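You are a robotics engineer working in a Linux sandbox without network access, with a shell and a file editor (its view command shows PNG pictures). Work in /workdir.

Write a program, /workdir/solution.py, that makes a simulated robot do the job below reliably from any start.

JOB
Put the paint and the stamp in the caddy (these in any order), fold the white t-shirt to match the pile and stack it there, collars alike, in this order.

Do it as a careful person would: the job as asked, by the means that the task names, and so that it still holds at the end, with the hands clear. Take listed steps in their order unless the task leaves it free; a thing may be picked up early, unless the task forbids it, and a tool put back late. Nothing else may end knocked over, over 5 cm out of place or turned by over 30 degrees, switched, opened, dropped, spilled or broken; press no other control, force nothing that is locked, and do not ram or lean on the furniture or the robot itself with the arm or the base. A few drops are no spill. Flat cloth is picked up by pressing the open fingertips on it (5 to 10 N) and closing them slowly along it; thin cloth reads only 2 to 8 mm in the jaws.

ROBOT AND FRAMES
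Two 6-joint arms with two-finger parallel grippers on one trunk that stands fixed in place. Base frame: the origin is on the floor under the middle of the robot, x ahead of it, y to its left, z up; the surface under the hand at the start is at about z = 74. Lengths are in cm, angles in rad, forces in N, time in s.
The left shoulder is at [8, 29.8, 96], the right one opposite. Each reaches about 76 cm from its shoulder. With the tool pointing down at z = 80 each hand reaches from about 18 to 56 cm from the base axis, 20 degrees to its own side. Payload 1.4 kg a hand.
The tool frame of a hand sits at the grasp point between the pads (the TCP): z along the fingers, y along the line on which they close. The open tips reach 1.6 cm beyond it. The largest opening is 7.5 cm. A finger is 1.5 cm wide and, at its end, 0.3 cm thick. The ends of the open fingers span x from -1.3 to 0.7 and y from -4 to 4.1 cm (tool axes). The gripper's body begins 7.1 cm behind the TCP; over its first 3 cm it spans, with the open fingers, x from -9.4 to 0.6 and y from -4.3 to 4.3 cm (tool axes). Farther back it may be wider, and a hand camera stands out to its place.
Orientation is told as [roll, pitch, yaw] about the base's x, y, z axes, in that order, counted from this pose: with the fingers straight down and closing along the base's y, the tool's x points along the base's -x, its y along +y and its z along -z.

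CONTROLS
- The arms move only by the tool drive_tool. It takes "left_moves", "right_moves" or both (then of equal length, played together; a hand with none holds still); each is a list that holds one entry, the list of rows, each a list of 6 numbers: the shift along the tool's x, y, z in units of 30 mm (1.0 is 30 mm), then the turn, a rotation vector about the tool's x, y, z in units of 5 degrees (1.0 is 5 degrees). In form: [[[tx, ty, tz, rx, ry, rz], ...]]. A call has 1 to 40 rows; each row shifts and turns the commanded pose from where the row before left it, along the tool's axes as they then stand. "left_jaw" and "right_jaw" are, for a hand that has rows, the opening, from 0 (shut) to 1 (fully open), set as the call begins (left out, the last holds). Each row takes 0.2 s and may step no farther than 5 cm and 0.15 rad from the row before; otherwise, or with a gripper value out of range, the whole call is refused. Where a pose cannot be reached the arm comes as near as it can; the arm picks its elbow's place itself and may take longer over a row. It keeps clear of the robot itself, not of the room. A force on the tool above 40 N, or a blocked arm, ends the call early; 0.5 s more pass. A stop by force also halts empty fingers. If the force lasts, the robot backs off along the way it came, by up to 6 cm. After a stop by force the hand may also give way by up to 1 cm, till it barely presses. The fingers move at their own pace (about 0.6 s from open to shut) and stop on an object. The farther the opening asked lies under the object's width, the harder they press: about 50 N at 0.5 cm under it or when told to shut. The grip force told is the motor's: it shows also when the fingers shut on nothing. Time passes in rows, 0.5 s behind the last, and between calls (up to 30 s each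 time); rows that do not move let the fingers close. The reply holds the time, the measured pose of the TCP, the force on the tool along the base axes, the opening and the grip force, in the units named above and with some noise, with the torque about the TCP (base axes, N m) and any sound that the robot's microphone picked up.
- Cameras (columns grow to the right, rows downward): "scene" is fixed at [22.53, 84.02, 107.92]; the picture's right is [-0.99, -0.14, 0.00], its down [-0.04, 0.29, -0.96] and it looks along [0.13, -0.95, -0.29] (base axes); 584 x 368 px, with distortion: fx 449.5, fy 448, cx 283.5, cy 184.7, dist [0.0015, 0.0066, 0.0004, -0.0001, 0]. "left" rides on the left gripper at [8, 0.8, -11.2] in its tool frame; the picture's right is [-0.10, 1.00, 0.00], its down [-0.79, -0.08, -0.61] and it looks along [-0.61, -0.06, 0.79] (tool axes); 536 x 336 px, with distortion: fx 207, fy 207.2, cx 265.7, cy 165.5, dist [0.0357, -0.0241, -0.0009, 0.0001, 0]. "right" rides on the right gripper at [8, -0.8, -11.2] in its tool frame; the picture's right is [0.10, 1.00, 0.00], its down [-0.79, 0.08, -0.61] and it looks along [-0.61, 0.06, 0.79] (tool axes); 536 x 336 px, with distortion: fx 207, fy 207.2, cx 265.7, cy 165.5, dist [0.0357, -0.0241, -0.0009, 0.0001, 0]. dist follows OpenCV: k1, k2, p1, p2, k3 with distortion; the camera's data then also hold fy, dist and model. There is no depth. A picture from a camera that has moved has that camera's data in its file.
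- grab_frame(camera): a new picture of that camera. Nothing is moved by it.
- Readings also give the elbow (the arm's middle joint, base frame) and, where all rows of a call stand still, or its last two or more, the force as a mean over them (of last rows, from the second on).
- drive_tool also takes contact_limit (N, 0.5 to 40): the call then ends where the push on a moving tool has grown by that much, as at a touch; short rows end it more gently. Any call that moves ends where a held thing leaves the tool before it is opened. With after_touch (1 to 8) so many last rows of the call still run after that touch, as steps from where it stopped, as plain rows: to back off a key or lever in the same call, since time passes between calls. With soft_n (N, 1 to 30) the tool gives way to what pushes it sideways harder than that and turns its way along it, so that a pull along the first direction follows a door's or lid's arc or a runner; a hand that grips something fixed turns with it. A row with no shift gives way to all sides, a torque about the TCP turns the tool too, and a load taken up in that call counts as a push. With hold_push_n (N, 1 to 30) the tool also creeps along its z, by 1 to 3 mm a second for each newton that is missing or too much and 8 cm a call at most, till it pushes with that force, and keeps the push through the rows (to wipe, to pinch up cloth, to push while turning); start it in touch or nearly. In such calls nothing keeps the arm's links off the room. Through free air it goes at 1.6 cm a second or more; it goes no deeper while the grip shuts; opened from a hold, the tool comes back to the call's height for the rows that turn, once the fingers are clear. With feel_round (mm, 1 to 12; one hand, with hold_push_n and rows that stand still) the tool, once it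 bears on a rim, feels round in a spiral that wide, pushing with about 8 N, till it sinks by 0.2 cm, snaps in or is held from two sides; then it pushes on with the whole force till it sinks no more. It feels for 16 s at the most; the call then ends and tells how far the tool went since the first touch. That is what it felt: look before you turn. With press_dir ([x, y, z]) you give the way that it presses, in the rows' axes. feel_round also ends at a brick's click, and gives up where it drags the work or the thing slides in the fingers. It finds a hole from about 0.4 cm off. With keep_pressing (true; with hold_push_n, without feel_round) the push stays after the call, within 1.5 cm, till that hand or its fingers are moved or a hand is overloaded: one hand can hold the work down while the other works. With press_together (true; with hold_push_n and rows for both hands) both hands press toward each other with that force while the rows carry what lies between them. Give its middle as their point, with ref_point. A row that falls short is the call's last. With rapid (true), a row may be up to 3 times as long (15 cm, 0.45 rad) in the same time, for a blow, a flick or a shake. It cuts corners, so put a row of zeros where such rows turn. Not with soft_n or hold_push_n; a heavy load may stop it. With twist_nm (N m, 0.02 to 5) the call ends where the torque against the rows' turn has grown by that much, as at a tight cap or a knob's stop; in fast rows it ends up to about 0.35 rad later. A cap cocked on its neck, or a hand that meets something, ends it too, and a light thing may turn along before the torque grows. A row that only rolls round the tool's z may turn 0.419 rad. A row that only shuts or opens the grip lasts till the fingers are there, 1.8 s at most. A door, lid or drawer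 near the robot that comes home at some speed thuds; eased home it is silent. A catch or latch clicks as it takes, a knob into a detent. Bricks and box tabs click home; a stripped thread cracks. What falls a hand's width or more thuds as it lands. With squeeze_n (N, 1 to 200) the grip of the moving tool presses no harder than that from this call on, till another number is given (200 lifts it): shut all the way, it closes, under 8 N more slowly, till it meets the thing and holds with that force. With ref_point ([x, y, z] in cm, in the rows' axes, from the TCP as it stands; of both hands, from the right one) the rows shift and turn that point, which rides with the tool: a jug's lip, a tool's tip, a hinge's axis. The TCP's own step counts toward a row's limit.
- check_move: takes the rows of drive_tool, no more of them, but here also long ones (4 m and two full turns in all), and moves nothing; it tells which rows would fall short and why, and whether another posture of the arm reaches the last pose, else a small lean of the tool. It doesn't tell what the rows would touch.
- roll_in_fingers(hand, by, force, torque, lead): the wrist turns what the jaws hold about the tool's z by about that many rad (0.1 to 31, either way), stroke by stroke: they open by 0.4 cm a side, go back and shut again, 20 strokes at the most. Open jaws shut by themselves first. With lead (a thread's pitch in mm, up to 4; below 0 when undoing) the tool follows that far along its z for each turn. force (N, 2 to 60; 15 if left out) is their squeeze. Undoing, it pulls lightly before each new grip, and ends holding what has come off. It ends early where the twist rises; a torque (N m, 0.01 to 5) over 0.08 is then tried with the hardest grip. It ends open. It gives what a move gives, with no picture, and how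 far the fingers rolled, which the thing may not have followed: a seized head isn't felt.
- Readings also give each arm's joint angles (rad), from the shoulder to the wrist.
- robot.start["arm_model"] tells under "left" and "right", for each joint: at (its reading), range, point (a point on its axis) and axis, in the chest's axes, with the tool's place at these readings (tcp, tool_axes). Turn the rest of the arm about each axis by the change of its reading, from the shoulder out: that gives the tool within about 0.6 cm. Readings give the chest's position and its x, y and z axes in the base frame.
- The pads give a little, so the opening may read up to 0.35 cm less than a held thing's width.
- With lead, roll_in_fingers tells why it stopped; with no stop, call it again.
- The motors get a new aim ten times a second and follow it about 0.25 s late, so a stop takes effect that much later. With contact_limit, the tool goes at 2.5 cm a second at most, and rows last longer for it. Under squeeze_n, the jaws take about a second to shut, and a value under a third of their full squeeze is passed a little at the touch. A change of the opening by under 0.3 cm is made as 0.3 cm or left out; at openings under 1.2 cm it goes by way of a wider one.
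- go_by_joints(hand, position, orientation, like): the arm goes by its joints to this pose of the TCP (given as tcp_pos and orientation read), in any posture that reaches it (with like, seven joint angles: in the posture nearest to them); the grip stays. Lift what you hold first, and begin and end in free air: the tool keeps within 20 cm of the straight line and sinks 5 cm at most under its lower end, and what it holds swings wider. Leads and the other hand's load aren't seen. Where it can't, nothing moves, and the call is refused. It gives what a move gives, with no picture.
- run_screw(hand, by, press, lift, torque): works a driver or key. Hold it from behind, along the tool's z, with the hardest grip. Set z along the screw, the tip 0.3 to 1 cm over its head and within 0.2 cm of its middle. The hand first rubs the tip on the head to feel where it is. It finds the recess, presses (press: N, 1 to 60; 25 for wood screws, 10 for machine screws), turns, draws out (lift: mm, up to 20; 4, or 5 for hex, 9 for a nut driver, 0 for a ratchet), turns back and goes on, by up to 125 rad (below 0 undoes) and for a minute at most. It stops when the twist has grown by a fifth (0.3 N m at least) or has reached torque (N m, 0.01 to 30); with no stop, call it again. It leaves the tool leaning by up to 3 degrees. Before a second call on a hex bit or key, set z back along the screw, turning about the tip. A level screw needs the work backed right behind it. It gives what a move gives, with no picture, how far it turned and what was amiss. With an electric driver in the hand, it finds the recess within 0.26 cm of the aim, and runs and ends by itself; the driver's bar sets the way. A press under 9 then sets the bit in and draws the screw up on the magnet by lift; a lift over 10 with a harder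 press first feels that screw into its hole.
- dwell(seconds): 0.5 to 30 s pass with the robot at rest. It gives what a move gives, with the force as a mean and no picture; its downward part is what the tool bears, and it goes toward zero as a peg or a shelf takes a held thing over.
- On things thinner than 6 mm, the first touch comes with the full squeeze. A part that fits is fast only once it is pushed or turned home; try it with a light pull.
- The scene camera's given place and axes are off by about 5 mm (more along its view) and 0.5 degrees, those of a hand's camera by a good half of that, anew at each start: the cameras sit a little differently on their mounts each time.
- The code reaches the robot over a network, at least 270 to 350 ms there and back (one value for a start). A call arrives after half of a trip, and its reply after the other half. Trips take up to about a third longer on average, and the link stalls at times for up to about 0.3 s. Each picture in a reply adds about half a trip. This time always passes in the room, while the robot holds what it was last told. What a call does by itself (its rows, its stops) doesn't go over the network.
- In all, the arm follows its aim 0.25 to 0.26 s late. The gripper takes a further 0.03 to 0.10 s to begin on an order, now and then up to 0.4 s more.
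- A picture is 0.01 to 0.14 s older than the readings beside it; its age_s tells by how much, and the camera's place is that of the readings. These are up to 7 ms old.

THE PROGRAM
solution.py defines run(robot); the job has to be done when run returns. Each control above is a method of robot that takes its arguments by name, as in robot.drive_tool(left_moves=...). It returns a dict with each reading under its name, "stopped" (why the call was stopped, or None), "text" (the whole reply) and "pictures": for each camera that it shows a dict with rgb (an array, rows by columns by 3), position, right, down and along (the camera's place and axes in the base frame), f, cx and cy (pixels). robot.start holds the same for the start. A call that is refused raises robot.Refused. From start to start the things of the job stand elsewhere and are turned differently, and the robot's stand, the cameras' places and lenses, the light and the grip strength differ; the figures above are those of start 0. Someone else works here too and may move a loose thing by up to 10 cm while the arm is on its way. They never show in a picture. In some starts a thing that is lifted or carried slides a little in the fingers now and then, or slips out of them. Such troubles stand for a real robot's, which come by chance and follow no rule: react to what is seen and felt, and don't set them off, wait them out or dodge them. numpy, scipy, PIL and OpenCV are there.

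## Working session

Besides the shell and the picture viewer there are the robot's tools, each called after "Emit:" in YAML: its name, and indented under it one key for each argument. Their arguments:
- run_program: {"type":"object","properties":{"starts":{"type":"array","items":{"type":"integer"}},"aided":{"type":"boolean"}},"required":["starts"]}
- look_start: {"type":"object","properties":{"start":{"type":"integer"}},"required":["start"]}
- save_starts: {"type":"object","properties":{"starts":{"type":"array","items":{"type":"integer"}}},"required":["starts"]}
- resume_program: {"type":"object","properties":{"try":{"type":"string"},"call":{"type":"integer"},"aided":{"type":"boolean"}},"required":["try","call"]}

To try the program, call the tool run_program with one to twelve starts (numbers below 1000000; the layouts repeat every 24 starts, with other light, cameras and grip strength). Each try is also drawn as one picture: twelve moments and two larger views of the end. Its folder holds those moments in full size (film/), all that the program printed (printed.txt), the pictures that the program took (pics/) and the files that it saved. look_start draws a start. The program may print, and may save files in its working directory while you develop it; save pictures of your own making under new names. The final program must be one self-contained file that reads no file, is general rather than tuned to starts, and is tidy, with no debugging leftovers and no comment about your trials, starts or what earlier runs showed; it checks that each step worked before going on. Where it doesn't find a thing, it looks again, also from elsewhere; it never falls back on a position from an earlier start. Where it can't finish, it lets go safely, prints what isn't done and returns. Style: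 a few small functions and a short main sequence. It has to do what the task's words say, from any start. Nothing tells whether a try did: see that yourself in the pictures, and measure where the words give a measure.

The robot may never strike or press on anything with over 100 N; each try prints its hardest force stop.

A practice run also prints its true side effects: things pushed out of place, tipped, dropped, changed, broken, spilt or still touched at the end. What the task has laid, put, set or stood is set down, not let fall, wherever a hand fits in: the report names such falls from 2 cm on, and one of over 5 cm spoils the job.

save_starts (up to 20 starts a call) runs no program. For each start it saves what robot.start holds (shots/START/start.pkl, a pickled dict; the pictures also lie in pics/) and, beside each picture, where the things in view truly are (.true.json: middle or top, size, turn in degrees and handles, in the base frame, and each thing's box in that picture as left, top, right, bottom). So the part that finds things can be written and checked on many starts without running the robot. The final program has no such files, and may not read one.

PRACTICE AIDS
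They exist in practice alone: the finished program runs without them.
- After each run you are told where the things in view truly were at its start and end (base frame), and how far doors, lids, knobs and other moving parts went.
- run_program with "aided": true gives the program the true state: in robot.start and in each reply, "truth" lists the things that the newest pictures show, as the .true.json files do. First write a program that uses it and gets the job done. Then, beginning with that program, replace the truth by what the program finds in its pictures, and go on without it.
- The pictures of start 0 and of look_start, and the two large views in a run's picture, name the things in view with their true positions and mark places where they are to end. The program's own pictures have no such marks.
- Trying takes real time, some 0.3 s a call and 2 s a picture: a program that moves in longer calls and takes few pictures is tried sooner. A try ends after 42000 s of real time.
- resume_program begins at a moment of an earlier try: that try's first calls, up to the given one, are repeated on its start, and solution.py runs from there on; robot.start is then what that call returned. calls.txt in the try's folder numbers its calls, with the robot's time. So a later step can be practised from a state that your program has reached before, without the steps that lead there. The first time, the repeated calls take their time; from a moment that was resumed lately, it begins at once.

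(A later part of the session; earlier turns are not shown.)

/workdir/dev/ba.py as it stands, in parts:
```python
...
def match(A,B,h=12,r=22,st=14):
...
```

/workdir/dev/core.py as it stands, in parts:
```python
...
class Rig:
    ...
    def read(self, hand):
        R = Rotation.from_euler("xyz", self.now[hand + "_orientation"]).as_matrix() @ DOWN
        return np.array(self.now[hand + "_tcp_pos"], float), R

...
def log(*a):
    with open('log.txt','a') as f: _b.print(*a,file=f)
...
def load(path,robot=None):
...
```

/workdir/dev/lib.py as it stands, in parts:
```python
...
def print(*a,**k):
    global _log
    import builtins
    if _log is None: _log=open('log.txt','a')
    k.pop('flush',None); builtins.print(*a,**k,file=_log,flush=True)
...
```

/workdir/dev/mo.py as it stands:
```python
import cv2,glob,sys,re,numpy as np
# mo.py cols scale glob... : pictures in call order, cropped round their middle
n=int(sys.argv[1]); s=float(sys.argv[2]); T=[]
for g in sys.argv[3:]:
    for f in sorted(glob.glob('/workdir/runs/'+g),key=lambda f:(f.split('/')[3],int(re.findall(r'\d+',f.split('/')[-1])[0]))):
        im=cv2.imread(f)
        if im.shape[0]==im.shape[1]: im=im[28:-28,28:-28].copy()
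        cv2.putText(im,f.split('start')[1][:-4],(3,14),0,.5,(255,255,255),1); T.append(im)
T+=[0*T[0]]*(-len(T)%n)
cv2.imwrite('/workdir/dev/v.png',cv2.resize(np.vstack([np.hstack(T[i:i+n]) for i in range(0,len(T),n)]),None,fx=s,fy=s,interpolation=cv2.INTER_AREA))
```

```bash
cd /workdir/dev; awk '/^PLAN/{f=1} f' ../runs/032_start46/log.txt | grep -v -E "look_at|put_down" | sed -E 's/ g[0-9.]+//g; s/ +/ /g; s/np.float64//g; s/array//g' | cut -c1-190 | head -90; ls ../runs/032_start46/*.png | xargs -n1 basename | tr '\n' ' '
```

```text
PLAN side 1 held -1 collar -1 pile [ 38. -22.] crease [66. -6.] 0.17453292519943295 [(5.225038342095123), (2.3857590896366645), (5.127249195891119), (-0.6133498575264014), np.int64(14), ([ 2
#360 t=765.7 w=4200 stack/fold_in_half/pinch/press_on/travel | l [ 34.76 -14.57 79.39] F[1.4, -1.4, -0.4] o3.55 | r [ 38.3 -43.27 79.49] F[-0.8, 0.0, 1.3] o3.6 stops so far: 1, the hardest a
#361 t=766.8 w=4202 d_stack/fold_in_half/pinch/press_on/move | l [ 34.95 -14.57 77.78] F[3.8, -5.6, -0.3] o3.55 | r [ 38.13 -43.23 77.85] F[-1.9, 0.0, 1.3] o3.6 stops so far: 1, the hardest 
#362 t=768.6 w=4213 ld_and_stack/fold_in_half/pinch/press_on | l [ 34.94 -14.61 76.14] F[-2.8, 3.1, 9.5] o3.55 | r [ 38.13 -43.32 76.16] F[-0.3, 0.5, 9.2] o3.6 stops so far: 1, the hardest a
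#363 t=770.5 w=4230 e/fold_and_stack/fold_in_half/pinch/grip | l [ 34.79 -14.74 76.18] F[-1.9, 1.7, 7.1] o0.29 | r [ 38.06 -43.34 76.14] F[0.0, -0.7, 11.1] o0.33 stops so far: 1, the hardest
#364 t=772.3 w=4247 e/fold_and_stack/fold_in_half/pinch/move | l [ 34.67 -14.29 77.12] F[-0.4, 1.4, -0.7] o0.29 | r [ 37.86 -43.19 77.71] F[0.3, 0.6, -1.5] o0.33 stops so far: 1, the hardest
#365 t=775.2 w=4269 _stack/fold_in_half/lift_line/sweep/move | l [ 34.35 -13.83 99.95] F[-3.2, 5.8, -4.3] o0.29 | r [ 37.9 -44.08 100.36] F[-0.4, 1.5, -2.0] o0.33 stops so far: 1, the hardes
#366 t=778.2 w=4293 ld_and_stack/fold_in_half/lay/sweep/move | l [ 36.71 4.51 100.41] F[1.0, -1.6, 1.3] o0.29 | r [ 41.7 -25.1 100.49] F[-0.9, 0.6, -1.3] o0.33 stops so far: 1, the hardest a
#367 t=783.3 w=4337 ld_and_stack/fold_in_half/lay/sweep/move | l [62.57 8.96 77. ] F[6.8, -2.5, 0.1] o0.28 | r [ 67.52 -20.86 76.61] F[-9.1, -2.0, 2.8] o0.33 stops so far: 1, the hardest at 
#368 t=784.5 w=4348 /fold_and_stack/fold_in_half/let_go/grip | l [62.56 8.98 76.74] F[0.8, -1.5, 0.5] o2.38 | r [ 68.03 -20.87 76.92] F[0.2, 0.6, 1.0] o2.43 stops so far: 1, the hardest at 4
#369 t=786.1 w=4358 /fold_and_stack/fold_in_half/let_go/move | l [62.42 9.09 84.37] F[-9.5, 4.6, -1.0] o2.38 | r [ 67.95 -20.96 84. ] F[4.0, 0.2, -0.7] o2.43 stops so far: 1, the hardest at 
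#370 t=790.0 w=4361 old_and_stack/fold_line/see_shirt/travel | l [29.78 34.12 99.95] F[1.6, 0.4, 2.2] o2.38 | r [ 47.78 -11.27 95.79] F[1.9, 0.6, -0.3] o7.5 stops so far: 1, the hardest at 4
#372 t=793.6 w=4365 old_and_stack/fold_line/see_shirt/travel | l [51.85 6.85 94.79] F[0.0, -0.4, 0.3] o7.5 | r [ 25.69 -43.85 100.15] F[3.4, -1.5, 1.5] o7.5 stops so far: 1, the hardest at 4
#374 t=797.4 w=4369 old_and_stack/fold_line/see_shirt/travel | l [ 29.89 34.3 100.09] F[2.3, -0.4, 0.6] o7.5 | r [ 58.43 -17.83 95.17] F[7.1, 1.5, 1.7] o7.5 stops so far: 1, the hardest at 4
#376 t=801.4 w=4373 old_and_stack/fold_line/see_shirt/travel | l [48.3 16.85 97.3 ] F[-3.5, 1.5, -1.2] o7.5 | r [ 25.94 -43.76 100.05] F[3.7, -2.7, 1.7] o7.5 stops so far: 1, the hardest at 
#378 t=804.6 w=4377 old_and_stack/fold_line/see_shirt/travel | l [ 29.79 34.04 100.11] F[1.9, -0.5, 0.9] o7.5 | r [ 47.78 -22.64 92.4 ] F[-1.9, 0.1, -0.3] o7.5 stops so far: 1, the hardest a
HALVED [67.54 -6.11] 0.15916362679813872 depths [22.45 22.65 22.89] edges [-16.02 16.03] print 523 [-8.93 -0.55] area 780.25
TRUTH h379 [[50.4, -25.2, 74.2], [47.6, 6.5, 74.1], [49.0, 13.3, 75.4], [59.1, -27.2, 74.2]] [45.9, -10.2, 74.2] 0.53 78.0 area 780.25 {}
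plan_slide ((0.35), 'right', ([ 14.97, -57.04, 79.87]), ([ 0.08, -0.18, -0.98]), ([ 26.74, -55.44, 79.87]), ([ 38.39, -20.43, 79.87]))
#380 t=809.7 w=4382 fold_and_stack/drag_pile/press_on/travel | l [ 29.48 34.13 100.04] F[0.5, -0.4, 0.7] o7.5 | r [ 15.14 -57.05 83.65] F[0.1, 0.6, 3.0] o7.5 stops so far: 1, the hardest at 
#381 t=810.7 w=4383 e/fold_and_stack/drag_pile/press_on/move | r [ 15.01 -57.02 81.99] F[-0.8, 0.3, 1.0] o7.5 stops so far: 1, the hardest at 40 N
#382 t=812.6 w=4385 done/fold_and_stack/drag_pile/press_on | r [ 14.93 -57.11 79.93] F[-0.1, 0.9, 6.3] o7.49 stops so far: 1, the hardest at 40 N
#383 t=821.5 w=4406 done/fold_and_stack/drag_pile | r [ 37.09 -23.54 79.71] F[-2.2, -2.9, 4.9] o7.49 stops so far: 1, the hardest at 40 N
#384 t=822.7 w=4413 done/fold_and_stack/drag_pile | r [ 37.8 -21.36 79.73] F[-2.2, -2.0, 4.3] o7.49 stops so far: 1, the hardest at 40 N
#385 t=823.7 w=4416 one/fold_and_stack/drag_pile/let_go/grip | r [ 37.81 -21.36 79.74] F[-2.3, -2.6, 4.8] o7.48 stops so far: 1, the hardest at 40 N
#386 t=825.2 w=4420 one/fold_and_stack/drag_pile/let_go/move | r [ 37.54 -20.91 86.7 ] F[2.0, 0.2, -1.7] o7.5 stops so far: 1, the hardest at 40 N
fold pinch 0.06364872569772828
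#391 t=837.5 w=4432 ack/fold_onto_pile/pinch/press_on/travel | l [65.03 2.23 79.28] F[-3.1, 0.3, 0.3] o4.6 | r [45.19 -2.9 79.58] F[0.4, -0.7, 1.9] o4.6 stops so far: 1, the hardest at 40 N
#392 t=838.5 w=4433 stack/fold_onto_pile/pinch/press_on/move | l [64.96 2.25 77.87] F[1.9, -1.2, 1.4] o4.6 | r [45.15 -2.9 77.84] F[-2.3, -1.2, 0.4] o4.6 stops so far: 1, the hardest at 40 N
#393 t=840.4 w=4444 _and_stack/fold_onto_pile/pinch/press_on | l [64.99 1.98 75.73] F[5.8, -1.4, 5.3] o4.6 | r [45.16 -2.98 76.22] F[-0.2, -0.9, 9.2] o4.58 stops so far: 1, the hardest at 40
#394 t=841.8 w=4460 fold_and_stack/fold_onto_pile/pinch/grip | l [64.44 1.46 75.64] F[-2.1, 0.2, 6.4] o0.32 | r [46.12 -2.57 76.17] F[-0.6, -1.4, 6.7] o0.25 stops so far: 1, the hardest at 4
#395 t=843.9 w=4482 fold_and_stack/fold_onto_pile/pinch/move | l [63.79 1.79 76.8 ] F[5.0, -3.0, -0.9] o0.32 | r [45.93 -2.75 77.75] F[1.7, 1.2, 0.1] o0.24 stops so far: 1, the hardest at 40
 stop 0.005239539951340466 6.916396204750123 [64.39 -1.45 84.11] [44.73 -6.08 84.09]
#396 t=849.2 w=4529 tack/fold_onto_pile/lift_line/sweep/move | l [ 63.28 0.81 110.93] F[-10.0, 5.3, -5.2] o0.32 | r [ 44.36 -3.53 111.36] F[1.9, -0.8, -1.0] o0.23 stops so far: 1, the hardes
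#397 t=858.3 w=4612 _and_stack/fold_onto_pile/lay/sweep/move | l [ 26.36 -20.82 110.8 ] F[4.9, -3.4, 1.6] o0.32 | r [ 39.13 -31.71 111.02] F[-2.0, 1.1, 1.7] o0.24 stops so far: 1, the hardes
FILM ([[24.2, -27.4, 79.3], [21.8, -22.3, 91.2], [35.9, -30.9, 102.1], [36.2, -30.2, 78.8]], [37.3, -31.6, 104.9], 111.9)
#399 t=862.7 w=4662 _and_stack/fold_onto_pile/lay/sweep/move | l [37.85 -6.01 89.75] F[7.3, -6.9, -0.9] o0.32 | r [ 51.62 -16.86 89.53] F[-2.1, 0.3, 0.3] o0.23 stops so far: 1, the hardest a
FILM ([[24.3, -25.7, 77.1], [28.6, -6.2, 74.9], [46.7, -17.6, 81.5], [36.3, -29.4, 78.2]], [49.4, -18.3, 84.7], 90.7)
#401 t=866.6 w=4711 _and_stack/fold_onto_pile/lay/sweep/move | l [ 26.25 -22.51 81.65] F[-1.4, 6.7, 0.3] o0.32 | r [ 40.04 -32.85 81.14] F[0.1, 2.3, 3.6] o0.23 stops so far: 1, the hardest a
FILM ([[25.0, -26.6, 76.6], [26.9, -9.6, 74.2], [40.1, -25.9, 78.6], [34.8, -30.6, 78.3]], [39.8, -30.6, 78.5], 83.0)
#403 t=868.4 w=4734 old_and_stack/fold_onto_pile/let_go/grip | l [ 25.32 -22.27 81.32] F[-0.1, 3.7, 1.5] o2.61 | r [ 40.47 -33.92 80.88] F[-0.3, -0.9, 0.3] o2.63 stops so far: 1, the hardest
#404 t=870.2 w=4753 old_and_stack/fold_onto_pile/let_go/move | l [ 25.78 -22.33 88.79] F[2.2, -3.1, -0.4] o2.62 | r [ 40.2 -33.88 88.6 ] F[1.2, 0.7, -1.5] o2.63 stops so far: 1, the hardest 
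PACKET [-19.57 -10.27] [ 9.34 11.42] out [0.32 0.46] [1.52 2.43] print 158 [-4.03 -3.07] area 354.5 pile [ 37.17 -22.88] 5.648109408573861
TRUTH k408 [[24.9, -26.4, 76.6], [26.9, -9.6, 74.2], [39.9, -25.8, 78.7], [34.6, -30.6, 78.3]] [39.7, -30.0, 79.0] 0.24 83.1 area 354.5 {}
FILM ([[24.9, -26.4, 76.6], [26.9, -9.6, 74.2], [39.9, -25.8, 78.7], [34.6, -30.6, 78.3]], [39.7, -30.0, 79.0], 83.1)
see_stack (([ 35.01, -22.69]), 335, (0.3760441572743989)) TRUE [([37.8, -22.6, 77.1], -37.0), ([39.3, -22.7, 75.0], -39.0)]
push 1.0 right [ 37.77 -12.33 76.42] [-0.18 -0.38 -0.91] stroke [-2.21 -9.75] shift [ -8.01 -35.31] turn 0.02
#412 t=887.4 w=4773 /return_pile/push_home/push_stack/travel | l [29.52 34.13 99.99] F[-0.8, 1.0, -1.2] o2.62 | r [ 38.8 -10.05 87.14] F[-3.3, -3.4, 1.0] o0.0 stops so far: 1, the hardest at
#413 t=889.2 w=4774 ne/return_pile/push_home/push_stack/move | r [ 38.63 -10.25 76.49] F[-2.0, -1.9, 1.4] o0.0 stops so far: 1, the hardest at 40 N
#414 t=892.2 w=4797 ne/return_pile/push_home/push_stack/move | r [ 35.36 -22.29 76.06] F[1.9, 2.3, -1.4] o0.0 stops so far: 1, the hardest at 40 N
#415 t=894.0 w=4805 ne/return_pile/push_home/push_stack/move | r [ 36.24 -20.69 86.81] F[-1.2, -0.8, -1.0] o0.0 stops so far: 1, the hardest at 40 N
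see_stack (([ 32.24, -34.72]), 332, (0.31425570071073927)) TRUE [([34.9, -34.1, 77.1], -34.0), ([36.5, -34.0, 75.0], -36.0)]
push 1.17 right [ 34.55 -24.39 76.65] [-0.14 -0.26 -0.96] stroke [-2.75 -9.61] shift [ -7.24 -25.28] turn 0.08
#418 t=902.3 w=4812 /return_pile/push_home/push_stack/travel | l [ 29.63 34.17 100.06] F[-0.6, 0.6, -0.9] o2.62 | r [ 35.72 -22.13 87. ] F[0.9, 1.2, 0.8] o0.0 stops so far: 1, the hardest at
#419 t=904.3 w=4814 ne/return_pile/push_home/push_stack/move | r [ 35.86 -22.09 76.92] F[2.5, 0.7, 0.3] o0.0 stops so far: 1, the hardest at 40 N
#420 t=907.3 w=4837 ne/return_pile/push_home/push_stack/move | r [ 31.6 -34.36 76.47] F[1.7, 0.8, -0.7] o0.0 stops so far: 1, the hardest at 40 N
#421 t=909.1 w=4841 ne/return_pile/push_home/push_stack/move | r [ 32.47 -32.63 86.64] F[0.8, 0.5, -0.9] o0.0 stops so far: 1, the hardest at 40 N
see_stack (([ 30.5 , -45.22]), 362, (0.28447689137853094)) TRUE [([31.6, -44.9, 77.1], -11.0), ([32.3, -44.8, 75.0], -12.0)]
push 1.79 right [ 37.1 -34.8 76.65] [ 0.01 -0.3 -0.96] stroke [-1.5 -8.78] shift [-1.5 -8.78] turn -0.45
#424 t=917.6 w=4849 /return_pile/push_home/push_stack/travel | l [ 29.57 34.2 100. ] F[-1.4, 0.1, 0.0] o2.62 | r [ 37.13 -32.38 87.08] F[2.2, -0.2, 0.2] o0.0 stops so far: 1, the hardest at 
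#425 t=919.4 w=4851 ne/return_pile/push_home/push_stack/move | r [ 37.26 -32.27 76.91] F[-0.6, -0.9, 2.0] o0.0 stops so far: 1, the hardest at 40 N
#426 t=922.3 w=4869 ne/return_pile/push_home/push_stack/move | r [ 35.99 -44.13 76.57] F[2.3, 0.8, -0.2] o0.0 stops so far: 1, the hardest at 40 N
#427 t=924.1 w=4888 ne/return_pile/push_home/push_stack/move | r [ 35.29 -41.91 86.76] F[-1.4, 0.0, -1.8] o0.0 stops so far: 1, the hardest at 40 N
see_stack (([ 25.68, -50.35]), 137, (0.4752378631488672)) TRUE [([27.9, -50.8, 77.1], -39.0), ([29.4, -50.9, 75.0], -40.0)]
push 1.64 right [ 35.35 -45.48 76.65] [-0.2 -0.21 -0.96] stroke [-5.69 -8.22] shift [-6.68 -9.65] turn -2.8
#430 t=933.1 w=4977 /return_pile/push_home/push_stack/travel | l [ 29.6 34.19 100.01] F[-1.5, -0.1, -0.7] o2.62 | r [ 37.03 -43.66 86.88] F[1.8, -1.5, 0.4] o0.0 stops so far: 1, the hardest 
#431 t=935.0 w=4995 ne/return_pile/push_home/push_stack/move | r [ 37.25 -43.71 76.96] F[-0.9, -1.2, 1.9] o0.0 stops so far: 1, the hardest at 40 N
#432 t=938.0 w=5027 ne/return_pile/push_home/push_stack/move | r [ 29.68 -54.1 76.47] F[3.4, -1.0, -1.8] o0.0 stops so far: 1, the hardest at 40 N
#433 t=939.9 w=5046 ne/return_pile/push_home/push_stack/move | r [ 30.67 -52.35 86.73] F[-0.4, 0.4, -1.4] o0.0 stops so far: 1, the hardest at 40 N
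see_stack (([ 18.15, -56.39]), 114, (0.26869140053281604)) TRUE [([19.6, -56.8, 77.1], -78.0), ([20.4, -57.2, 75.0], -78.0)]
push 1.79 right [ 29.27 -56.41 76.65] [-0.27 -0.12 -0.96] stroke [-3.15 -1.61] shift [-3.15 -1.61] turn -2.4
#436 t=947.8 w=5122 /return_pile/push_home/push_stack/travel | l [29.65 34.15 99.98] F[-1.6, 0.4, 0.2] o2.62 | r [ 31.57 -55.43 86.97] F[0.5, -1.9, 0.6] o0.0 stops so far: 1, the hardest at 
#437 t=949.6 w=5140 ne/return_pile/push_home/push_stack/move | r [ 31.67 -55.58 77.09] F[-1.6, 0.5, 1.3] o0.0 stops so far: 1, the hardest at 40 N
#438 t=950.7 w=5150 rn_pile/push_home/push_stack/settle/move | r [ 31.52 -55.32 76.45] F[2.4, -2.3, -0.5] o0.0 stops so far: 1, the hardest at 40 N
#439 t=952.7 w=5171 ne/return_pile/push_home/push_stack/move | r [ 26.22 -58.25 76.31] F[3.9, -1.1, 1.1] o0.0 stops so far: 1, the hardest at 40 N
#440 t=954.5 w=5189 ne/return_pile/push_home/push_stack/move | r [ 27.37 -57.19 86.65] F[-0.1, 0.8, -1.3] o0.0 stops so far: 1, the hardest at 40 N
see_stack (([ 14.17, -57.69]), 96, (0.8989132999506554)) TRUE [([15.6, -57.1, 77.1], 269.0), ([16.0, -57.6, 75.0], 268.0)]
see_stack (([ 13.39, -54.14]), 105, (0.4251352361529209)) TRUE [([15.6, -57.1, 77.1], 269.0), ([16.0, -57.6, 75.0], 268.0)]
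push 1.1 right [ 23.54 -52.64 76.65] [-0.29 -0.08 -0.96] stroke [-1.8 -1.56] shift [-0.32 -3.26] turn -2.25
#447 t=967.4 w=5309 /return_pile/push_home/push_stack/travel | l [29.69 34.16 99.97] F[0.6, 0.2, 1.0] o2.62 | r [ 25.94 -51.97 87.02] F[1.3, -1.7, 0.5] o0.0 stops so far: 1, the hardest at 4
#448 t=969.2 w=5327 ne/return_pile/push_home/push_stack/move | r [ 26.13 -52.15 76.95] F[-0.9, 0.5, 1.4] o0.0 stops so far: 1, the hardest at 40 N
#449 t=971.0 w=5345 ne/return_pile/push_home/push_stack/move | r [ 21.35 -54.18 76.37] F[0.5, 1.6, 0.1] o0.0 stops so far: 1, the hardest at 40 N
#450 t=972.9 w=5350 ne/return_pile/push_home/push_stack/move | r [ 23.29 -53.8 86.68] F[2.1, -2.3, -1.2] o0.0 stops so far: 1, the hardest at 40 N
see_stack (([ 9.15, -57.11]), 92, (0.14409699461734476)) TRUE [([11.0, -58.6, 77.1], 268.0), ([11.3, -59.1, 75.0], 268.0)]
push 1.78 right [ -1.49 -51.35 76.67] [ 0.4 0.02 -0.91] stroke [ 3.93 -0.29] shift [ 3.93 -0.29] turn -2.03
#453 t=980.4 w=5357 /return_pile/push_home/push_stack/travel | l [29.65 34.18 99.97] F[0.5, -0.6, 0.6] o2.62 | r [ -4.02 -51.47 87.2 ] F[0.1, -1.8, 0.5] o0.0 stops so far: 1, the hardest at 
#454 t=982.3 w=5359 ne/return_pile/push_home/push_stack/move | r [ -4.12 -51.51 76.93] F[1.0, -0.7, 0.4] o0.0 stops so far: 1, the hardest at 40 N
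#455 t=984.3 w=5368 ne/return_pile/push_home/push_stack/move | r [ 2.78 -51.53 76.53] F[-2.3, -0.5, 0.0] o0.0 stops so far: 1, the hardest at 40 N
#456 t=986.2 w=5382 ne/return_pile/push_home/push_stack/move | r [ 0.85 -51.64 86.88] F[0.7, 0.2, -1.7] o0.0 stops so far: 1, the hardest at 40 N
see_stack (([ 9.26, -58.19]), -8, (0.6457467106593733)) TRUE [([11.6, -58.9, 77.1], 264.0), ([11.9, -59.4, 75.0], 264.0)]
film.png h379.png k408.png o128.png o169.png o193.png o215.png o246.png o278.png o312.png o337.png o359.png s397.png s399.png s401.png s408.png 
```

```bash
cd /workdir/dev; python3 - <<'E'
import cv2,numpy as np
d='/workdir/runs/032_start46/'
S=[cv2.imread(d+f's{n}.png')[40:240,40:400] for n in (397,399,401,408)]
S=[cv2.resize(s,None,fx=2,fy=2,interpolation=cv2.INTER_CUBIC) for s in S]
T=[cv2.resize(cv2.imread(d+n)[60:-60,60:-60],(500,500),interpolation=cv2.INTER_CUBIC) for n in ('h379.png','k408.png')]
top=np.vstack([np.hstack(S[:2]),np.hstack(S[2:])]); b=np.hstack(T); b=np.pad(b,((0,0),(0,top.shape[1]-b.shape[1]),(0,0)))
cv2.imwrite('v.png',np.vstack([top,b]))
E
grep -n -B3 -A1 "STOP\|stopped\|force" ../runs/032_start46/log.txt | head -12 | cut -c1-330
```

```text
176-TRUTH o215 [[27.2, -12.1, 75.4], [40.9, -30.0, 74.1], [32.9, -57.8, 77.0], [54.5, -20.5, 74.7]] [48.3, -46.2, 74.2] 0.54 77.6 area 801.75 {}
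177-#216 t=443.6 w=1905 agonal/take_corner/pinch/press_on/travel | l [ 29.62  34.15 100.02] F[-1.2, -0.3, -0.2] o3.54 g0.2 | r [ 26.49 -14.6   79.32] F[0.5, -0.5, 1.1] o3.5 g0.1
178-#217 t=444.7 w=1909 diagonal/take_corner/pinch/press_on/move | r [ 26.33 -14.66  77.72] F[0.0, -0.6, 3.2] o3.5 g0.0
179:#218 t=446.2 w=1916 y_by_diagonal/take_corner/pinch/press_on | r [ 26.34 -14.67  76.1 ] F[0.7, 0.3, 1.6] o3.5 g0.0 stops so far: 1, the hardest at 40 N stopped in row 4 (right hand): the force on the tool passed its limit at 40 N (the readings are from after the stop); the commanded pose is now the measured one
180-#219 t=447.4 w=1924 t/lay_by_diagonal/take_corner/pinch/grip | r [ 26.29 -14.7   76.1 ] F[0.1, 0.2, 0.7] o0.28 g50.0 stops so far: 1, the hardest at 40 N
```

View /workdir/dev/v.png

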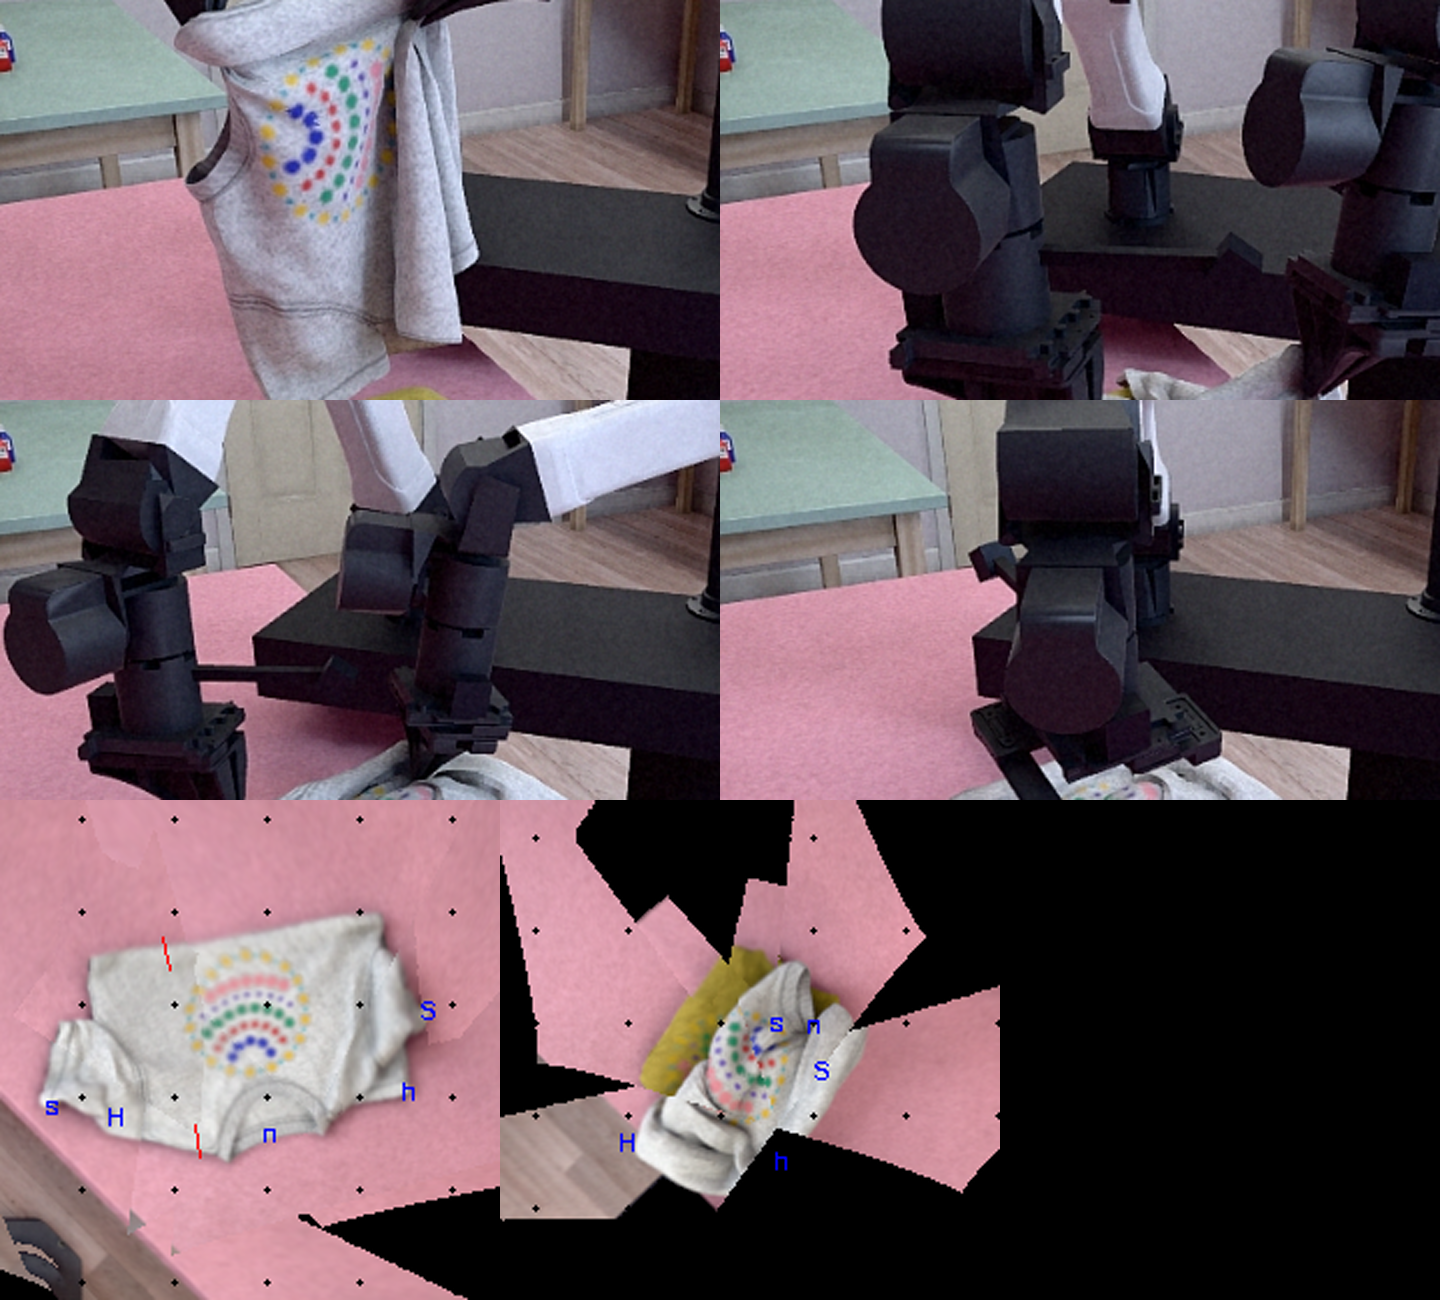

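```bash
cd /workdir/dev; python3 - <<'E'
import re,glob,numpy as np
np.set_printoptions(precision=1,suppress=True)
for f in sorted(glob.glob('/workdir/runs/032_*/log.txt')):
    L=open(f).read().split('\n'); prev=None
    for i,l in enumerate(L):
        if l.startswith('TRUTH o'): prev=l
        if 'fold_in_half/pinch/grip' in l: pin=re.findall(r'\| [lr] \[([^\]]*)\]',l); op=re.findall(r' o([\d.]+)',l)
        if l.startswith('HALVED'):
            m=re.match(r'HALVED \[([^\]]*)\] (\S+)',l); o=np.array(m[1].split(),float); a=float(m[2]); R=np.array([[np.cos(a),np.sin(a)],[-np.sin(a),np.cos(a)]])
            P=np.array(re.findall(r'\[([-\d.]+), ([-\d.]+), ([-\d.]+)\]',L[i+1]),float); Q=np.array(re.findall(r'\[([-\d.]+), ([-\d.]+), ([-\d.]+)\]',prev),float)
            pins=np.array([p.split() for p in pin],float)[:,:2]
            print(f.split('/')[-2],l[l.index('depths'):][:70]); print('   local',((P[:,:2]-o)@R.T).tolist() and np.round((P[:,:2]-o)@R.T,1).tolist(),'z',P[:,2]-74,'pinch to hem corner',[round(np.linalg.norm(Q[:2,:2]-p,axis=1).min(),1) for p in pins],op)
E
ls ../runs | grep -E '^02[4-9]|^030'; grep -E "TRUTH|FILM" ../runs/026_start232/log.txt | cut -c1-200 | head; python3 mo.py 4 1.4 '032_start*/h*.png'
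```

```text
032_start26 depths [22.34 22.21 21.58] edges [-16.28  16.29] print 588 [-9.1  -0.4
   local [[-15.8, -16.1], [-16.1, 16.2], [-12.5, 20.5], [-15.8, -17.5], [-23.1, -0.3]] z [0.2 0.1 0.3 0.1 0.2] pinch to hem corner [np.float64(20.1), np.float64(17.9)] ['0.35', '0.25']
032_start35 depths [21.95 20.98 20.76] edges [-16.5  16.5] print 622 [-8.4  -0.51]
   local [[-16.2, -15.9], [-16.4, 14.1], [-11.2, 18.3], [-13.5, -17.5], [-21.8, -1.0]] z [0.2 1.  0.1 0.1 0.2] pinch to hem corner [np.float64(21.2), np.float64(18.0)] ['0.31', '0.29']
032_start39 depths [21.98 22.22 21.87] edges [-16.47  16.48] print 521 [-9.22 -0.1
   local [[-16.4, -16.2], [-15.5, 13.4], [-12.1, 17.9], [-13.0, -16.8], [-23.0, 0.1]] z [0.2 0.1 0.1 0.1 0.2] pinch to hem corner [np.float64(20.2), np.float64(19.6)] ['0.38', '0.43']
032_start46 depths [22.45 22.65 22.89] edges [-16.02  16.03] print 523 [-8.93 -0.5
   local [[-19.9, -16.1], [-17.7, 15.6], [-15.2, 22.1], [-11.7, -19.5], [-22.0, -0.6]] z [0.2 0.1 1.4 0.2 0.2] pinch to hem corner [np.float64(19.9), np.float64(21.9)] ['0.29', '0.33']
024_start232
025_start119
025_start143
025_start23
025_start47
025_start71
025_start95
026_start232
027_start232
028_start232
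029_start232
030_start232
TRUTH f16 [[34.2, 11.4, 75.2], [37.1, -18.6, 74.6], [43.1, -19.5, 74.1], [47.4, 15.8, 74.1]] [35.3, -2.6, 74.7] 0.5 77.2 area 752.0 {}
TRUTH f39 [[36.3, 3.4, 74.2], [35.2, -10.2, 74.1], [42.5, -5.6, 74.1], [47.4, 4.2, 74.1]] [36.0, -3.6, 74.7] 0.33 78.5 area 456.75 {}
```

View /workdir/dev/v.png

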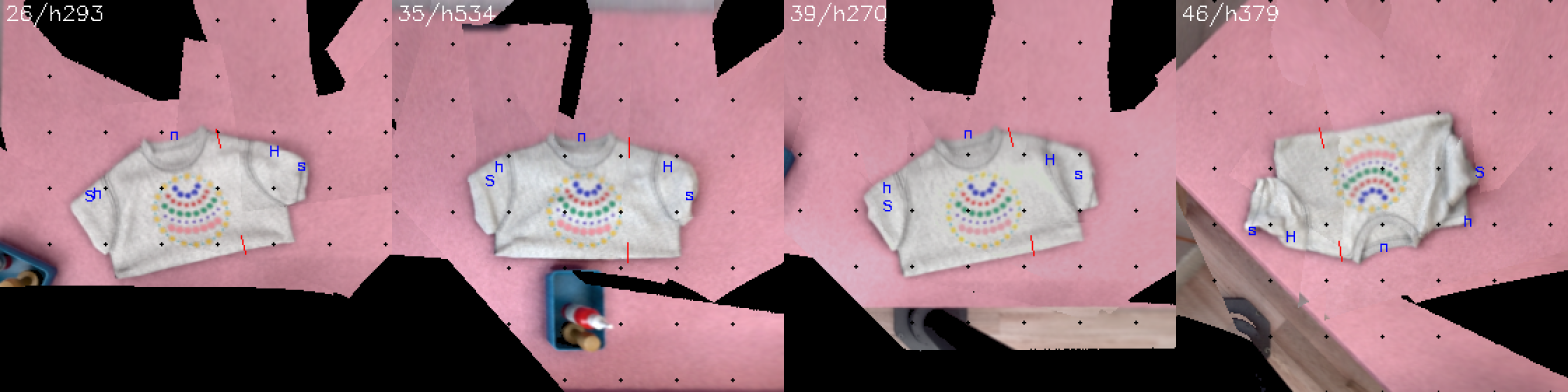

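```bash
cd /workdir/dev; F='s/ g[0-9.]+//g; s/ +/ /g; s/np.float64//g; s/array//g'; awk '/^plan_slide/{f=1} f' ../runs/032_start35/log.txt | grep -v -E "look_at|tour" | sed -E "$F" | cut -c1-170 | head -34; echo; awk '/^plan_slide/{f=1} f' ../runs/032_start39/log.txt | grep -v -E "look_at|tour" | sed -E "$F" | cut -c1-170 | head -9
cat > t24.py <<'E'
exec(open('/workdir/dev/core.py').read())
import glob,sys
for d in sys.argv[2:]:
    last=None; out=[]
    for f in sorted(glob.glob(f'/workdir/runs/032_start{d}/v/*.pkl')):
        raw=type('U',(_pickle.Unpickler,),{'persistent_load':lambda s,p:p})(open(f,'rb')).load()
        t=raw['rig']['things'].get('K'+sys.argv[1])
        if t:
            k=(np.round(t['xy'],1).tolist(),round(np.degrees(t['yaw'])-90*(sys.argv[1]=='PILE')))
            if k!=last: out.append(f'{f[-7:-4]}:{k}')
            last=k
    print(d,*out)
E
python3 t24.py PILE 26 35 39; python3 t24.py CADDY 26 30 35 38 39 44 46; grep PLAN ../runs/032_start3[59]/log.txt | cut -c1-120
```

```text
plan_slide ((-0.71), 'right', ([38.76, 14.34, 77.47]), ([ 0.2 , -0. , -0.98]), ([ 20.92, -13.7 , 77.47]), ([ 21.99, -70.6 , 77.47]))
#84 t=156.8 w=210 done/make_room/slide_caddy/travel | l [29.47 34.15 99.88] F[0.9, -0.4, 0.2] o7.5 | r [38.83 9.3 87.31] F[2.0, 2.5, -0.7] o2.64 right hand out of reach, 
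#85 t=157.8 w=211 done/make_room/slide_caddy/settle/move | r [38.76 9.42 87.33] F[-1.3, -2.9, 0.9] o2.64 right hand out of reach, approached as far as the arm can: row 1 
#86 t=158.8 w=212 done/make_room/slide_caddy/settle/move | r [38.76 9.47 87.35] F[-0.8, -1.9, 1.6] o2.64 right hand out of reach, approached as far as the arm can: row 1 
#87 t=160.1 w=213 done/make_room/slide_caddy/move | r [38.58 10.1 86.11] F[0.2, -0.5, 0.7] o2.64 right hand out of reach, approached as far as the arm can: row 2 (row 2: 
#88 t=161.7 w=214 done/make_room/slide_caddy/grip | r [38.57 10.11 86.11] F[0.3, -0.8, 0.4] o2.64
#89 t=163.7 w=216 done/make_room/slide_caddy/move | r [38.61 10.25 97.14] F[-4.4, -6.0, -1.9] o2.64
plan_slide ((-0.6), 'right', ([35.91, 14.38, 77.44]), ([ 0.1, 0. , -1. ]), ([ 22.58, -14.57, 77.44]), ([ 28.53, -75.83, 77.44]))
#147 t=263.3 w=321 done/make_room/slide_caddy/travel | l [ 29.5 33.95 100.02] F[1.1, -0.2, 0.6] o7.5 | r [36.2 9.6 87.89] F[-0.8, -1.5, 0.5] o2.6 right hand out of reach,
#148 t=264.4 w=322 done/make_room/slide_caddy/settle/move | r [36.16 9.8 87.38] F[-1.7, -2.6, -0.1] o2.6 right hand out of reach, approached as far as the arm can: row 1 
#149 t=265.5 w=323 done/make_room/slide_caddy/settle/move | r [36.12 9.94 87.46] F[-0.3, -1.7, 0.5] o2.6 right hand out of reach, approached as far as the arm can: row 1 
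#150 t=266.8 w=325 done/make_room/slide_caddy/move | r [36.01 10.49 86.3 ] F[-0.2, 0.0, 0.1] o2.6 right hand out of reach, approached as far as the arm can: row 2 (row 2:
#151 t=268.2 w=326 done/make_room/slide_caddy/grip | r [36.01 10.49 86.3 ] F[-0.5, 0.1, 0.9] o2.6
#152 t=270.3 w=328 done/make_room/slide_caddy/move | r [36.01 10.58 96.68] F[3.4, 2.6, 1.6] o2.6
plan_slide ((-0.6), 'right', ([35.92, 14.36, 77.44]), ([ 0.1, 0. , -1. ]), ([ 22.58, -14.57, 77.44]), ([ 28.53, -75.83, 77.44]))
#212 t=372.6 w=445 done/make_room/slide_caddy/travel | l [29.96 33.84 99.81] F[1.7, -0.7, 0.0] o7.5 | r [36.07 9.8 87.5 ] F[-3.9, -4.1, -0.8] o2.6 right hand out of reach
#213 t=373.7 w=446 done/make_room/slide_caddy/settle/move | r [36.03 9.92 87.52] F[-0.3, -2.1, 1.5] o2.6 right hand out of reach, approached as far as the arm can: row 1 
#214 t=374.8 w=448 done/make_room/slide_caddy/settle/move | r [35.98 10.02 87.19] F[0.4, 0.9, -0.3] o2.6 right hand out of reach, approached as far as the arm can: row 1 
#215 t=376.2 w=449 done/make_room/slide_caddy/move | r [35.72 11.01 85.83] F[-1.9, -2.4, 1.3] o2.6 right hand out of reach, approached as far as the arm can: row 2 (row 2
#216 t=377.7 w=450 done/make_room/slide_caddy/grip | r [35.7 11.06 85.85] F[-0.4, -0.7, 0.3] o2.6
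#217 t=380.0 w=452 done/make_room/slide_caddy/move | r [35.75 11.22 96.67] F[4.1, 6.3, 1.3] o2.6
plan_slide ((-0.6), 'right', ([35.93, 14.37, 77.44]), ([ 0.1, 0. , -1. ]), ([ 22.58, -14.57, 77.44]), ([ 28.53, -75.83, 77.44]))
#275 t=480.4 w=565 done/make_room/slide_caddy/travel | l [ 29.88 34.2 100.3 ] F[1.4, 0.0, 1.2] o7.5 | r [35.77 9.92 88.04] F[-0.7, -1.0, 0.4] o2.6 right hand out of reach
#276 t=481.4 w=566 done/make_room/slide_caddy/settle/move | r [35.74 10.08 87.46] F[2.6, 2.8, -0.1] o2.6 right hand out of reach, approached as far as the arm can: row 1 
#277 t=482.5 w=567 done/make_room/slide_caddy/settle/move | r [35.83 10.23 87.69] F[-2.7, -2.3, 0.7] o2.6 right hand out of reach, approached as far as the arm can: row 1
#278 t=483.9 w=568 done/make_room/slide_caddy/move | r [35.44 11.37 85.25] F[0.5, 0.9, -0.6] o2.6 right hand out of reach, approached as far as the arm can: row 3 (row 3:
#279 t=485.4 w=570 done/make_room/slide_caddy/grip | r [35.44 11.34 85.2 ] F[0.3, -0.5, 1.0] o2.6
#280 t=487.5 w=572 done/make_room/slide_caddy/move | r [35.33 11.22 95.41] F[5.1, 6.4, 1.9] o2.6
#338 t=581.5 w=679 done/put_down/let_go/grip | l [40.99 17.37 88.5 ] F[-1.2, -0.5, 0.1] o3.5
#339 t=583.2 w=680 done/put_down/let_go/move | l [41.04 17.35 96.27] F[-0.6, -0.7, 0.0] o3.5
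#340 t=585.1 w=682 done/put_down/travel | l [29.7 34.24 99.93] F[3.1, 0.1, 1.8] o3.5
#341 t=586.4 w=683 done/put_down/let_go/grip | r [ 25.58 -43.69 99.98] F[-1.5, 0.1, -0.9] o3.49
#342 t=588.0 w=685 done/put_down/let_go/move | r [ 25.61 -43.73 107.74] F[2.4, -1.5, 2.7] o3.49
#343 t=589.3 w=686 done/put_down/travel | r [ 25.58 -43.74 100.43] F[2.4, -1.4, 3.0] o3.49

plan_slide ((0.21), 'left', ([52.39, 22.72, 77.47]), ([ 0.05, -0.19, -0.98]), ([48.87, 57.75, 77.47]), ([47.52, 61.91, 77.47]))
#83 t=146.7 w=197 done/make_room/slide_caddy/travel | l [52.31 22.91 87.3 ] F[2.6, -0.6, 0.2] o2.59 | r [ 25.72 -43.75 100.06] F[0.0, -0.8, -0.4] o7.49
#84 t=147.7 w=198 done/make_room/slide_caddy/settle/move | l [52.36 22.78 87.38] F[-5.0, 0.5, -0.7] o2.59
#85 t=150.0 w=200 done/make_room/slide_caddy/move | l [52.71 22.69 78.22] F[-0.1, -0.4, 1.1] o2.59
#86 t=152.8 w=203 done/make_room/slide_caddy/grip | l [52.61 22.66 77.98] F[-0.1, 0.6, 1.0] o0.26
#87 t=159.2 w=212 done/make_room/slide_caddy/move | l [48. 61.54 78.13] F[-6.9, -5.9, 1.0] o0.24
#88 t=160.9 w=214 done/make_room/slide_caddy/grip | l [47.89 61.75 78.09] F[-2.8, -3.0, 0.6] o2.54
#89 t=163.3 w=216 done/make_room/slide_caddy/move | l [47.9 61.66 88.41] F[8.3, 6.3, 1.4] o2.54
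#118 t=212.9 w=268 done/put_down/let_go/grip | l [47.6 52.58 93.7 ] F[-1.7, -1.2, -1.1] o3.5
26 047:([48.3, -44.6], -56) 311:([41.8, -14.5], 281) 321:([42.0, -14.3], -80) 331:([42.1, -14.1], 280) 357:([46.0, -42.8], -34) 367:([46.3, -43.0], -32) 377:([46.4, -43.1], -31) 387:([46.6, -43.3], 331)
35 047:([47.5, -47.9], 270) 552:([35.9, -15.2], -118) 562:([36.1, -15.2], -108) 572:([37.1, -14.8], 257) 588:([37.3, -14.5], 259) 598:([45.1, -46.3], 299) 608:([45.2, -46.3], -61) 618:([45.2, -46.2], -61) 628:([45.1, -46.2], 300)
39 047:([54.6, -49.2], -61) 288:([42.7, -13.9], -75) 298:([42.9, -13.3], -76) 308:([42.9, -13.2], -76) 324:([43.2, -12.6], 211) 334:([53.5, -48.6], 12) 344:([52.3, -49.0], 4) 354:([52.0, -48.7], -1) 364:([52.1, -48.5], -5)
26 043:([42.5, 23.7], 360) 065:([42.5, 23.5], 180) 090:([42.4, 23.5], 180) 094:([24.8, 55.9], 244) 391:([24.7, 55.9], 245) 409:([42.4, 24.1], 181)
30 043:([30.8, 17.1], 215) 067:([30.9, 17.0], 395) 091:([30.9, 17.0], 215) 095:([59.8, 38.5], 251) 611:([59.8, 38.6], 251)
35 043:([37.9, 18.6], 180) 066:([37.9, 18.5], 360) 091:([37.9, 18.5], 180) 140:([37.9, 18.5], 0) 632:([33.1, 19.1], 1)
38 043:([47.2, 24.9], 370) 065:([47.3, 24.8], 189) 090:([47.2, 24.9], 190) 094:([60.4, 37.8], 204) 649:([60.3, 37.8], 204)
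39 043:([48.6, 21.5], 101) 065:([48.4, 21.1], 104) 091:([48.5, 21.2], 104) 095:([46.7, 57.5], 150) 368:([46.6, 57.6], 150)
44 043:([32.2, 29.2], 170) 065:([32.5, 29.2], 351) 091:([32.5, 29.2], 350) 095:([50.5, 55.7], 382)
46 043:([42.2, -7.1], 137) 065:([42.3, -6.9], 318) 090:([42.3, -6.9], 138) 094:([52.1, -61.7], 70) 578:([52.1, -61.8], 70)
../runs/032_start35/log.txt:PLAN side -1 held -1 collar 1 pile [ 38. -14.] crease [42. 16.] 3.141592653589793 [np.float6
../runs/032_start39/log.txt:PLAN side -1 held -1 collar 1 pile [ 44. -12.] crease [32. 16.] 3.316125578789226 [np.float6
```

```bash
cd /workdir/dev; ls -t *.py | head -40 | tr '\n' ' '; echo; ls ../runs/026_start232 ../runs/030_start232 | tr '\n' ' '; echo; sed -E 's/ g[0-9.]+//g; s/ +/ /g' ../runs/026_start232/log.txt | cut -c1-170 | head -22; grep -E "TRUTH|PARAMS" ../runs/029_start232/log.txt ../runs/030_start232/log.txt | cut -c1-260
```

```text
t24.py mo.py t23.py core.py e_full.py t22.py p3_rig.py devtools.py t21.py pb_fold.py dry2.py pa_move.py t20.py pc_main.py p9_plan.py x1_util.py x2_fold.py p8_shirt.py p7_cloth.py p5_things.py p6_stow.py p1_geom.py mont2.py t19.py t18.py p4_survey.py t17.py t16.py t15.py x0_begin.py t13.py t14.py p2_vision.py q_shape.py t12.py e12.py rows.py dry.py t11.py t10.py 
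../runs/026_start232: calls.txt f16.pkl f16.png f39.pkl f39.png film film.png log.txt pics printed.txt s22.png s24.png s26.png s28.png s6.png solution.py v  ../runs/030_start232: calls.txt f19.pkl f19.png film film.png log.txt pics printed.txt s10.png s13.png s19.png s6.png s8.png solution.py v 
frame [63.31 -2.23] -3.1237990742312607
-4.993926692641064 37.49389361467104 15.749983461014988
take_pair 0.36373468202834525 14.120034419104304 {'left': (array([47.31, 11.69]), array([ 0. , -0.24, -0.97]), -1.55), 'right': (array([ 47.81, -16.73]), array([-0. , 0.2
#1 t=390.5 w=5 take_pair/pinch/travel | l [47.2 12.67 80.05] F[-0.4, -0.1, 1.2] o3.6 | r [ 47.98 -17.31 79.85] F[-0.1, -0.1, 1.0] o3.58
#2 t=391.6 w=7 take_pair/pinch/move | l [47.2 12.69 78.26] F[0.1, -0.3, 1.0] o3.6 | r [ 47.85 -17.35 78.11] F[1.5, 0.8, 1.5] o3.58
#3 t=393.5 w=20 take_pair/pinch | l [47.16 12.47 76.16] F[0.0, 0.7, 8.6] o3.6 | r [ 47.8 -17.3 75.95] F[0.7, -0.1, 8.1] o3.58
#4 t=399.3 w=76 take_pair/pinch/grip | l [46.88 12.53 76.13] F[-1.2, 0.4, 8.3] o0.32 | r [ 47.68 -17.41 75.91] F[-1.6, -0.5, 7.5] o0.39
#5 t=401.1 w=93 take_pair/pinch/move | l [46.86 12.42 77.64] F[4.6, -1.7, -1.6] o0.32 | r [ 47.5 -17.51 77.5 ] F[0.1, -0.6, -1.2] o0.39
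 stop 0.21692323709452654 9.410830919789188 [ 0.09 -0.04 -1. ] [ 0.09 0.03 -1. ]
 stop 0.22339837024423623 9.705720393071825 [ 0.09 -0.04 -1. ] [ 0.09 0.03 -1. ]
 stop 0.20397192577740075 9.0676332321226 [ 0.09 -0.05 -1. ] [ 0.09 0.04 -1. ]
 stop 0.17767861858924577 8.280750655910998 [ 0.08 -0.06 -1. ] [ 0.09 0.04 -1. ]
#6 t=404.6 w=118 sweep/move | l [ 30.18 12.37 100.26] F[0.8, 0.7, -2.0] o0.32 | r [ 30.93 -18.14 100.32] F[0.9, 0.8, 0.1] o0.39
HUNG [[32.7, 10.4, 76.3], [36.2, -19.6, 78.7], [32.1, -20.0, 86.5], [34.1, 15.5, 86.6]]
 stop 0.19914675487835143 8.84602466247666 [ 0.08 -0.05 -1. ] [ 0.09 0.04 -1. ]
 stop 0.22607882623639922 9.7329772224403 [ 0.09 -0.04 -1. ] [ 0.09 0.03 -1. ]
 stop 0.2426499646352309 10.403556457481304 [ 0.09 -0.04 -1. ] [ 0.1 0.03 -1. ]
 stop 0.19994295217804017 10.768809990113539 [ 0.09 -0.03 -1. ] [ 0.1 0.03 -1. ]
#8 t=409.3 w=156 sweep/move | l [53.91 12.7 77.14] F[-8.3, 2.8, 1.5] o0.32 | r [ 54.58 -17.53 76.98] F[-8.9, -3.3, 1.2] o0.39
#9 t=411.0 w=173 let_go/grip | l [53.85 12.62 77.17] F[-3.5, 1.2, 0.3] o2.42 | r [ 54.75 -17.48 76.93] F[-2.1, -1.1, 0.7] o2.38
#10 t=412.6 w=182 let_go/move | l [53.61 12.78 84.68] F[-7.3, 3.0, -1.5] o2.42 | r [ 54.62 -17.55 84.29] F[0.3, 0.1, -0.8] o2.38
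#11 t=416.2 w=185 see_shirt/travel | l [ 29.93 34.11 100.18] F[4.0, -0.6, 1.2] o2.42 | r [41.68 -4.12 92.14] F[-0.1, 0.3, -1.0] o7.47
../runs/029_start232/log.txt:PARAMS {'p': 8.3, 'inset': [0.6, 1.0], 'w': 4.2, 'path': [[-23, 12], [-13, 8.5], [-4, 3], [0, 1.0]]}
../runs/029_start232/log.txt:TRUTH f19 [[34.0, 1.4, 74.2], [37.2, -5.5, 74.2], [45.5, -2.9, 75.1], [43.3, -6.0, 74.1]] [35.4, -3.6, 74.7] 0.3 77.5 area 420.5625 {}
../runs/030_start232/log.txt:PARAMS {'p': 8.3, 'inset': [0.6, 1.0], 'w': 4.2, 'path': [[-26, 9], [-15, 8], [-5, 3.5], [0, 1.0]], 'wipe': 1.0}
../runs/030_start232/log.txt:TRUTH f19 [[39.3, -5.9, 74.2], [38.8, -5.0, 74.5], [46.0, -6.7, 76.0], [44.7, -7.1, 74.1]] [35.9, -2.8, 75.0] 0.28 78.5 area 402.0 {}
```

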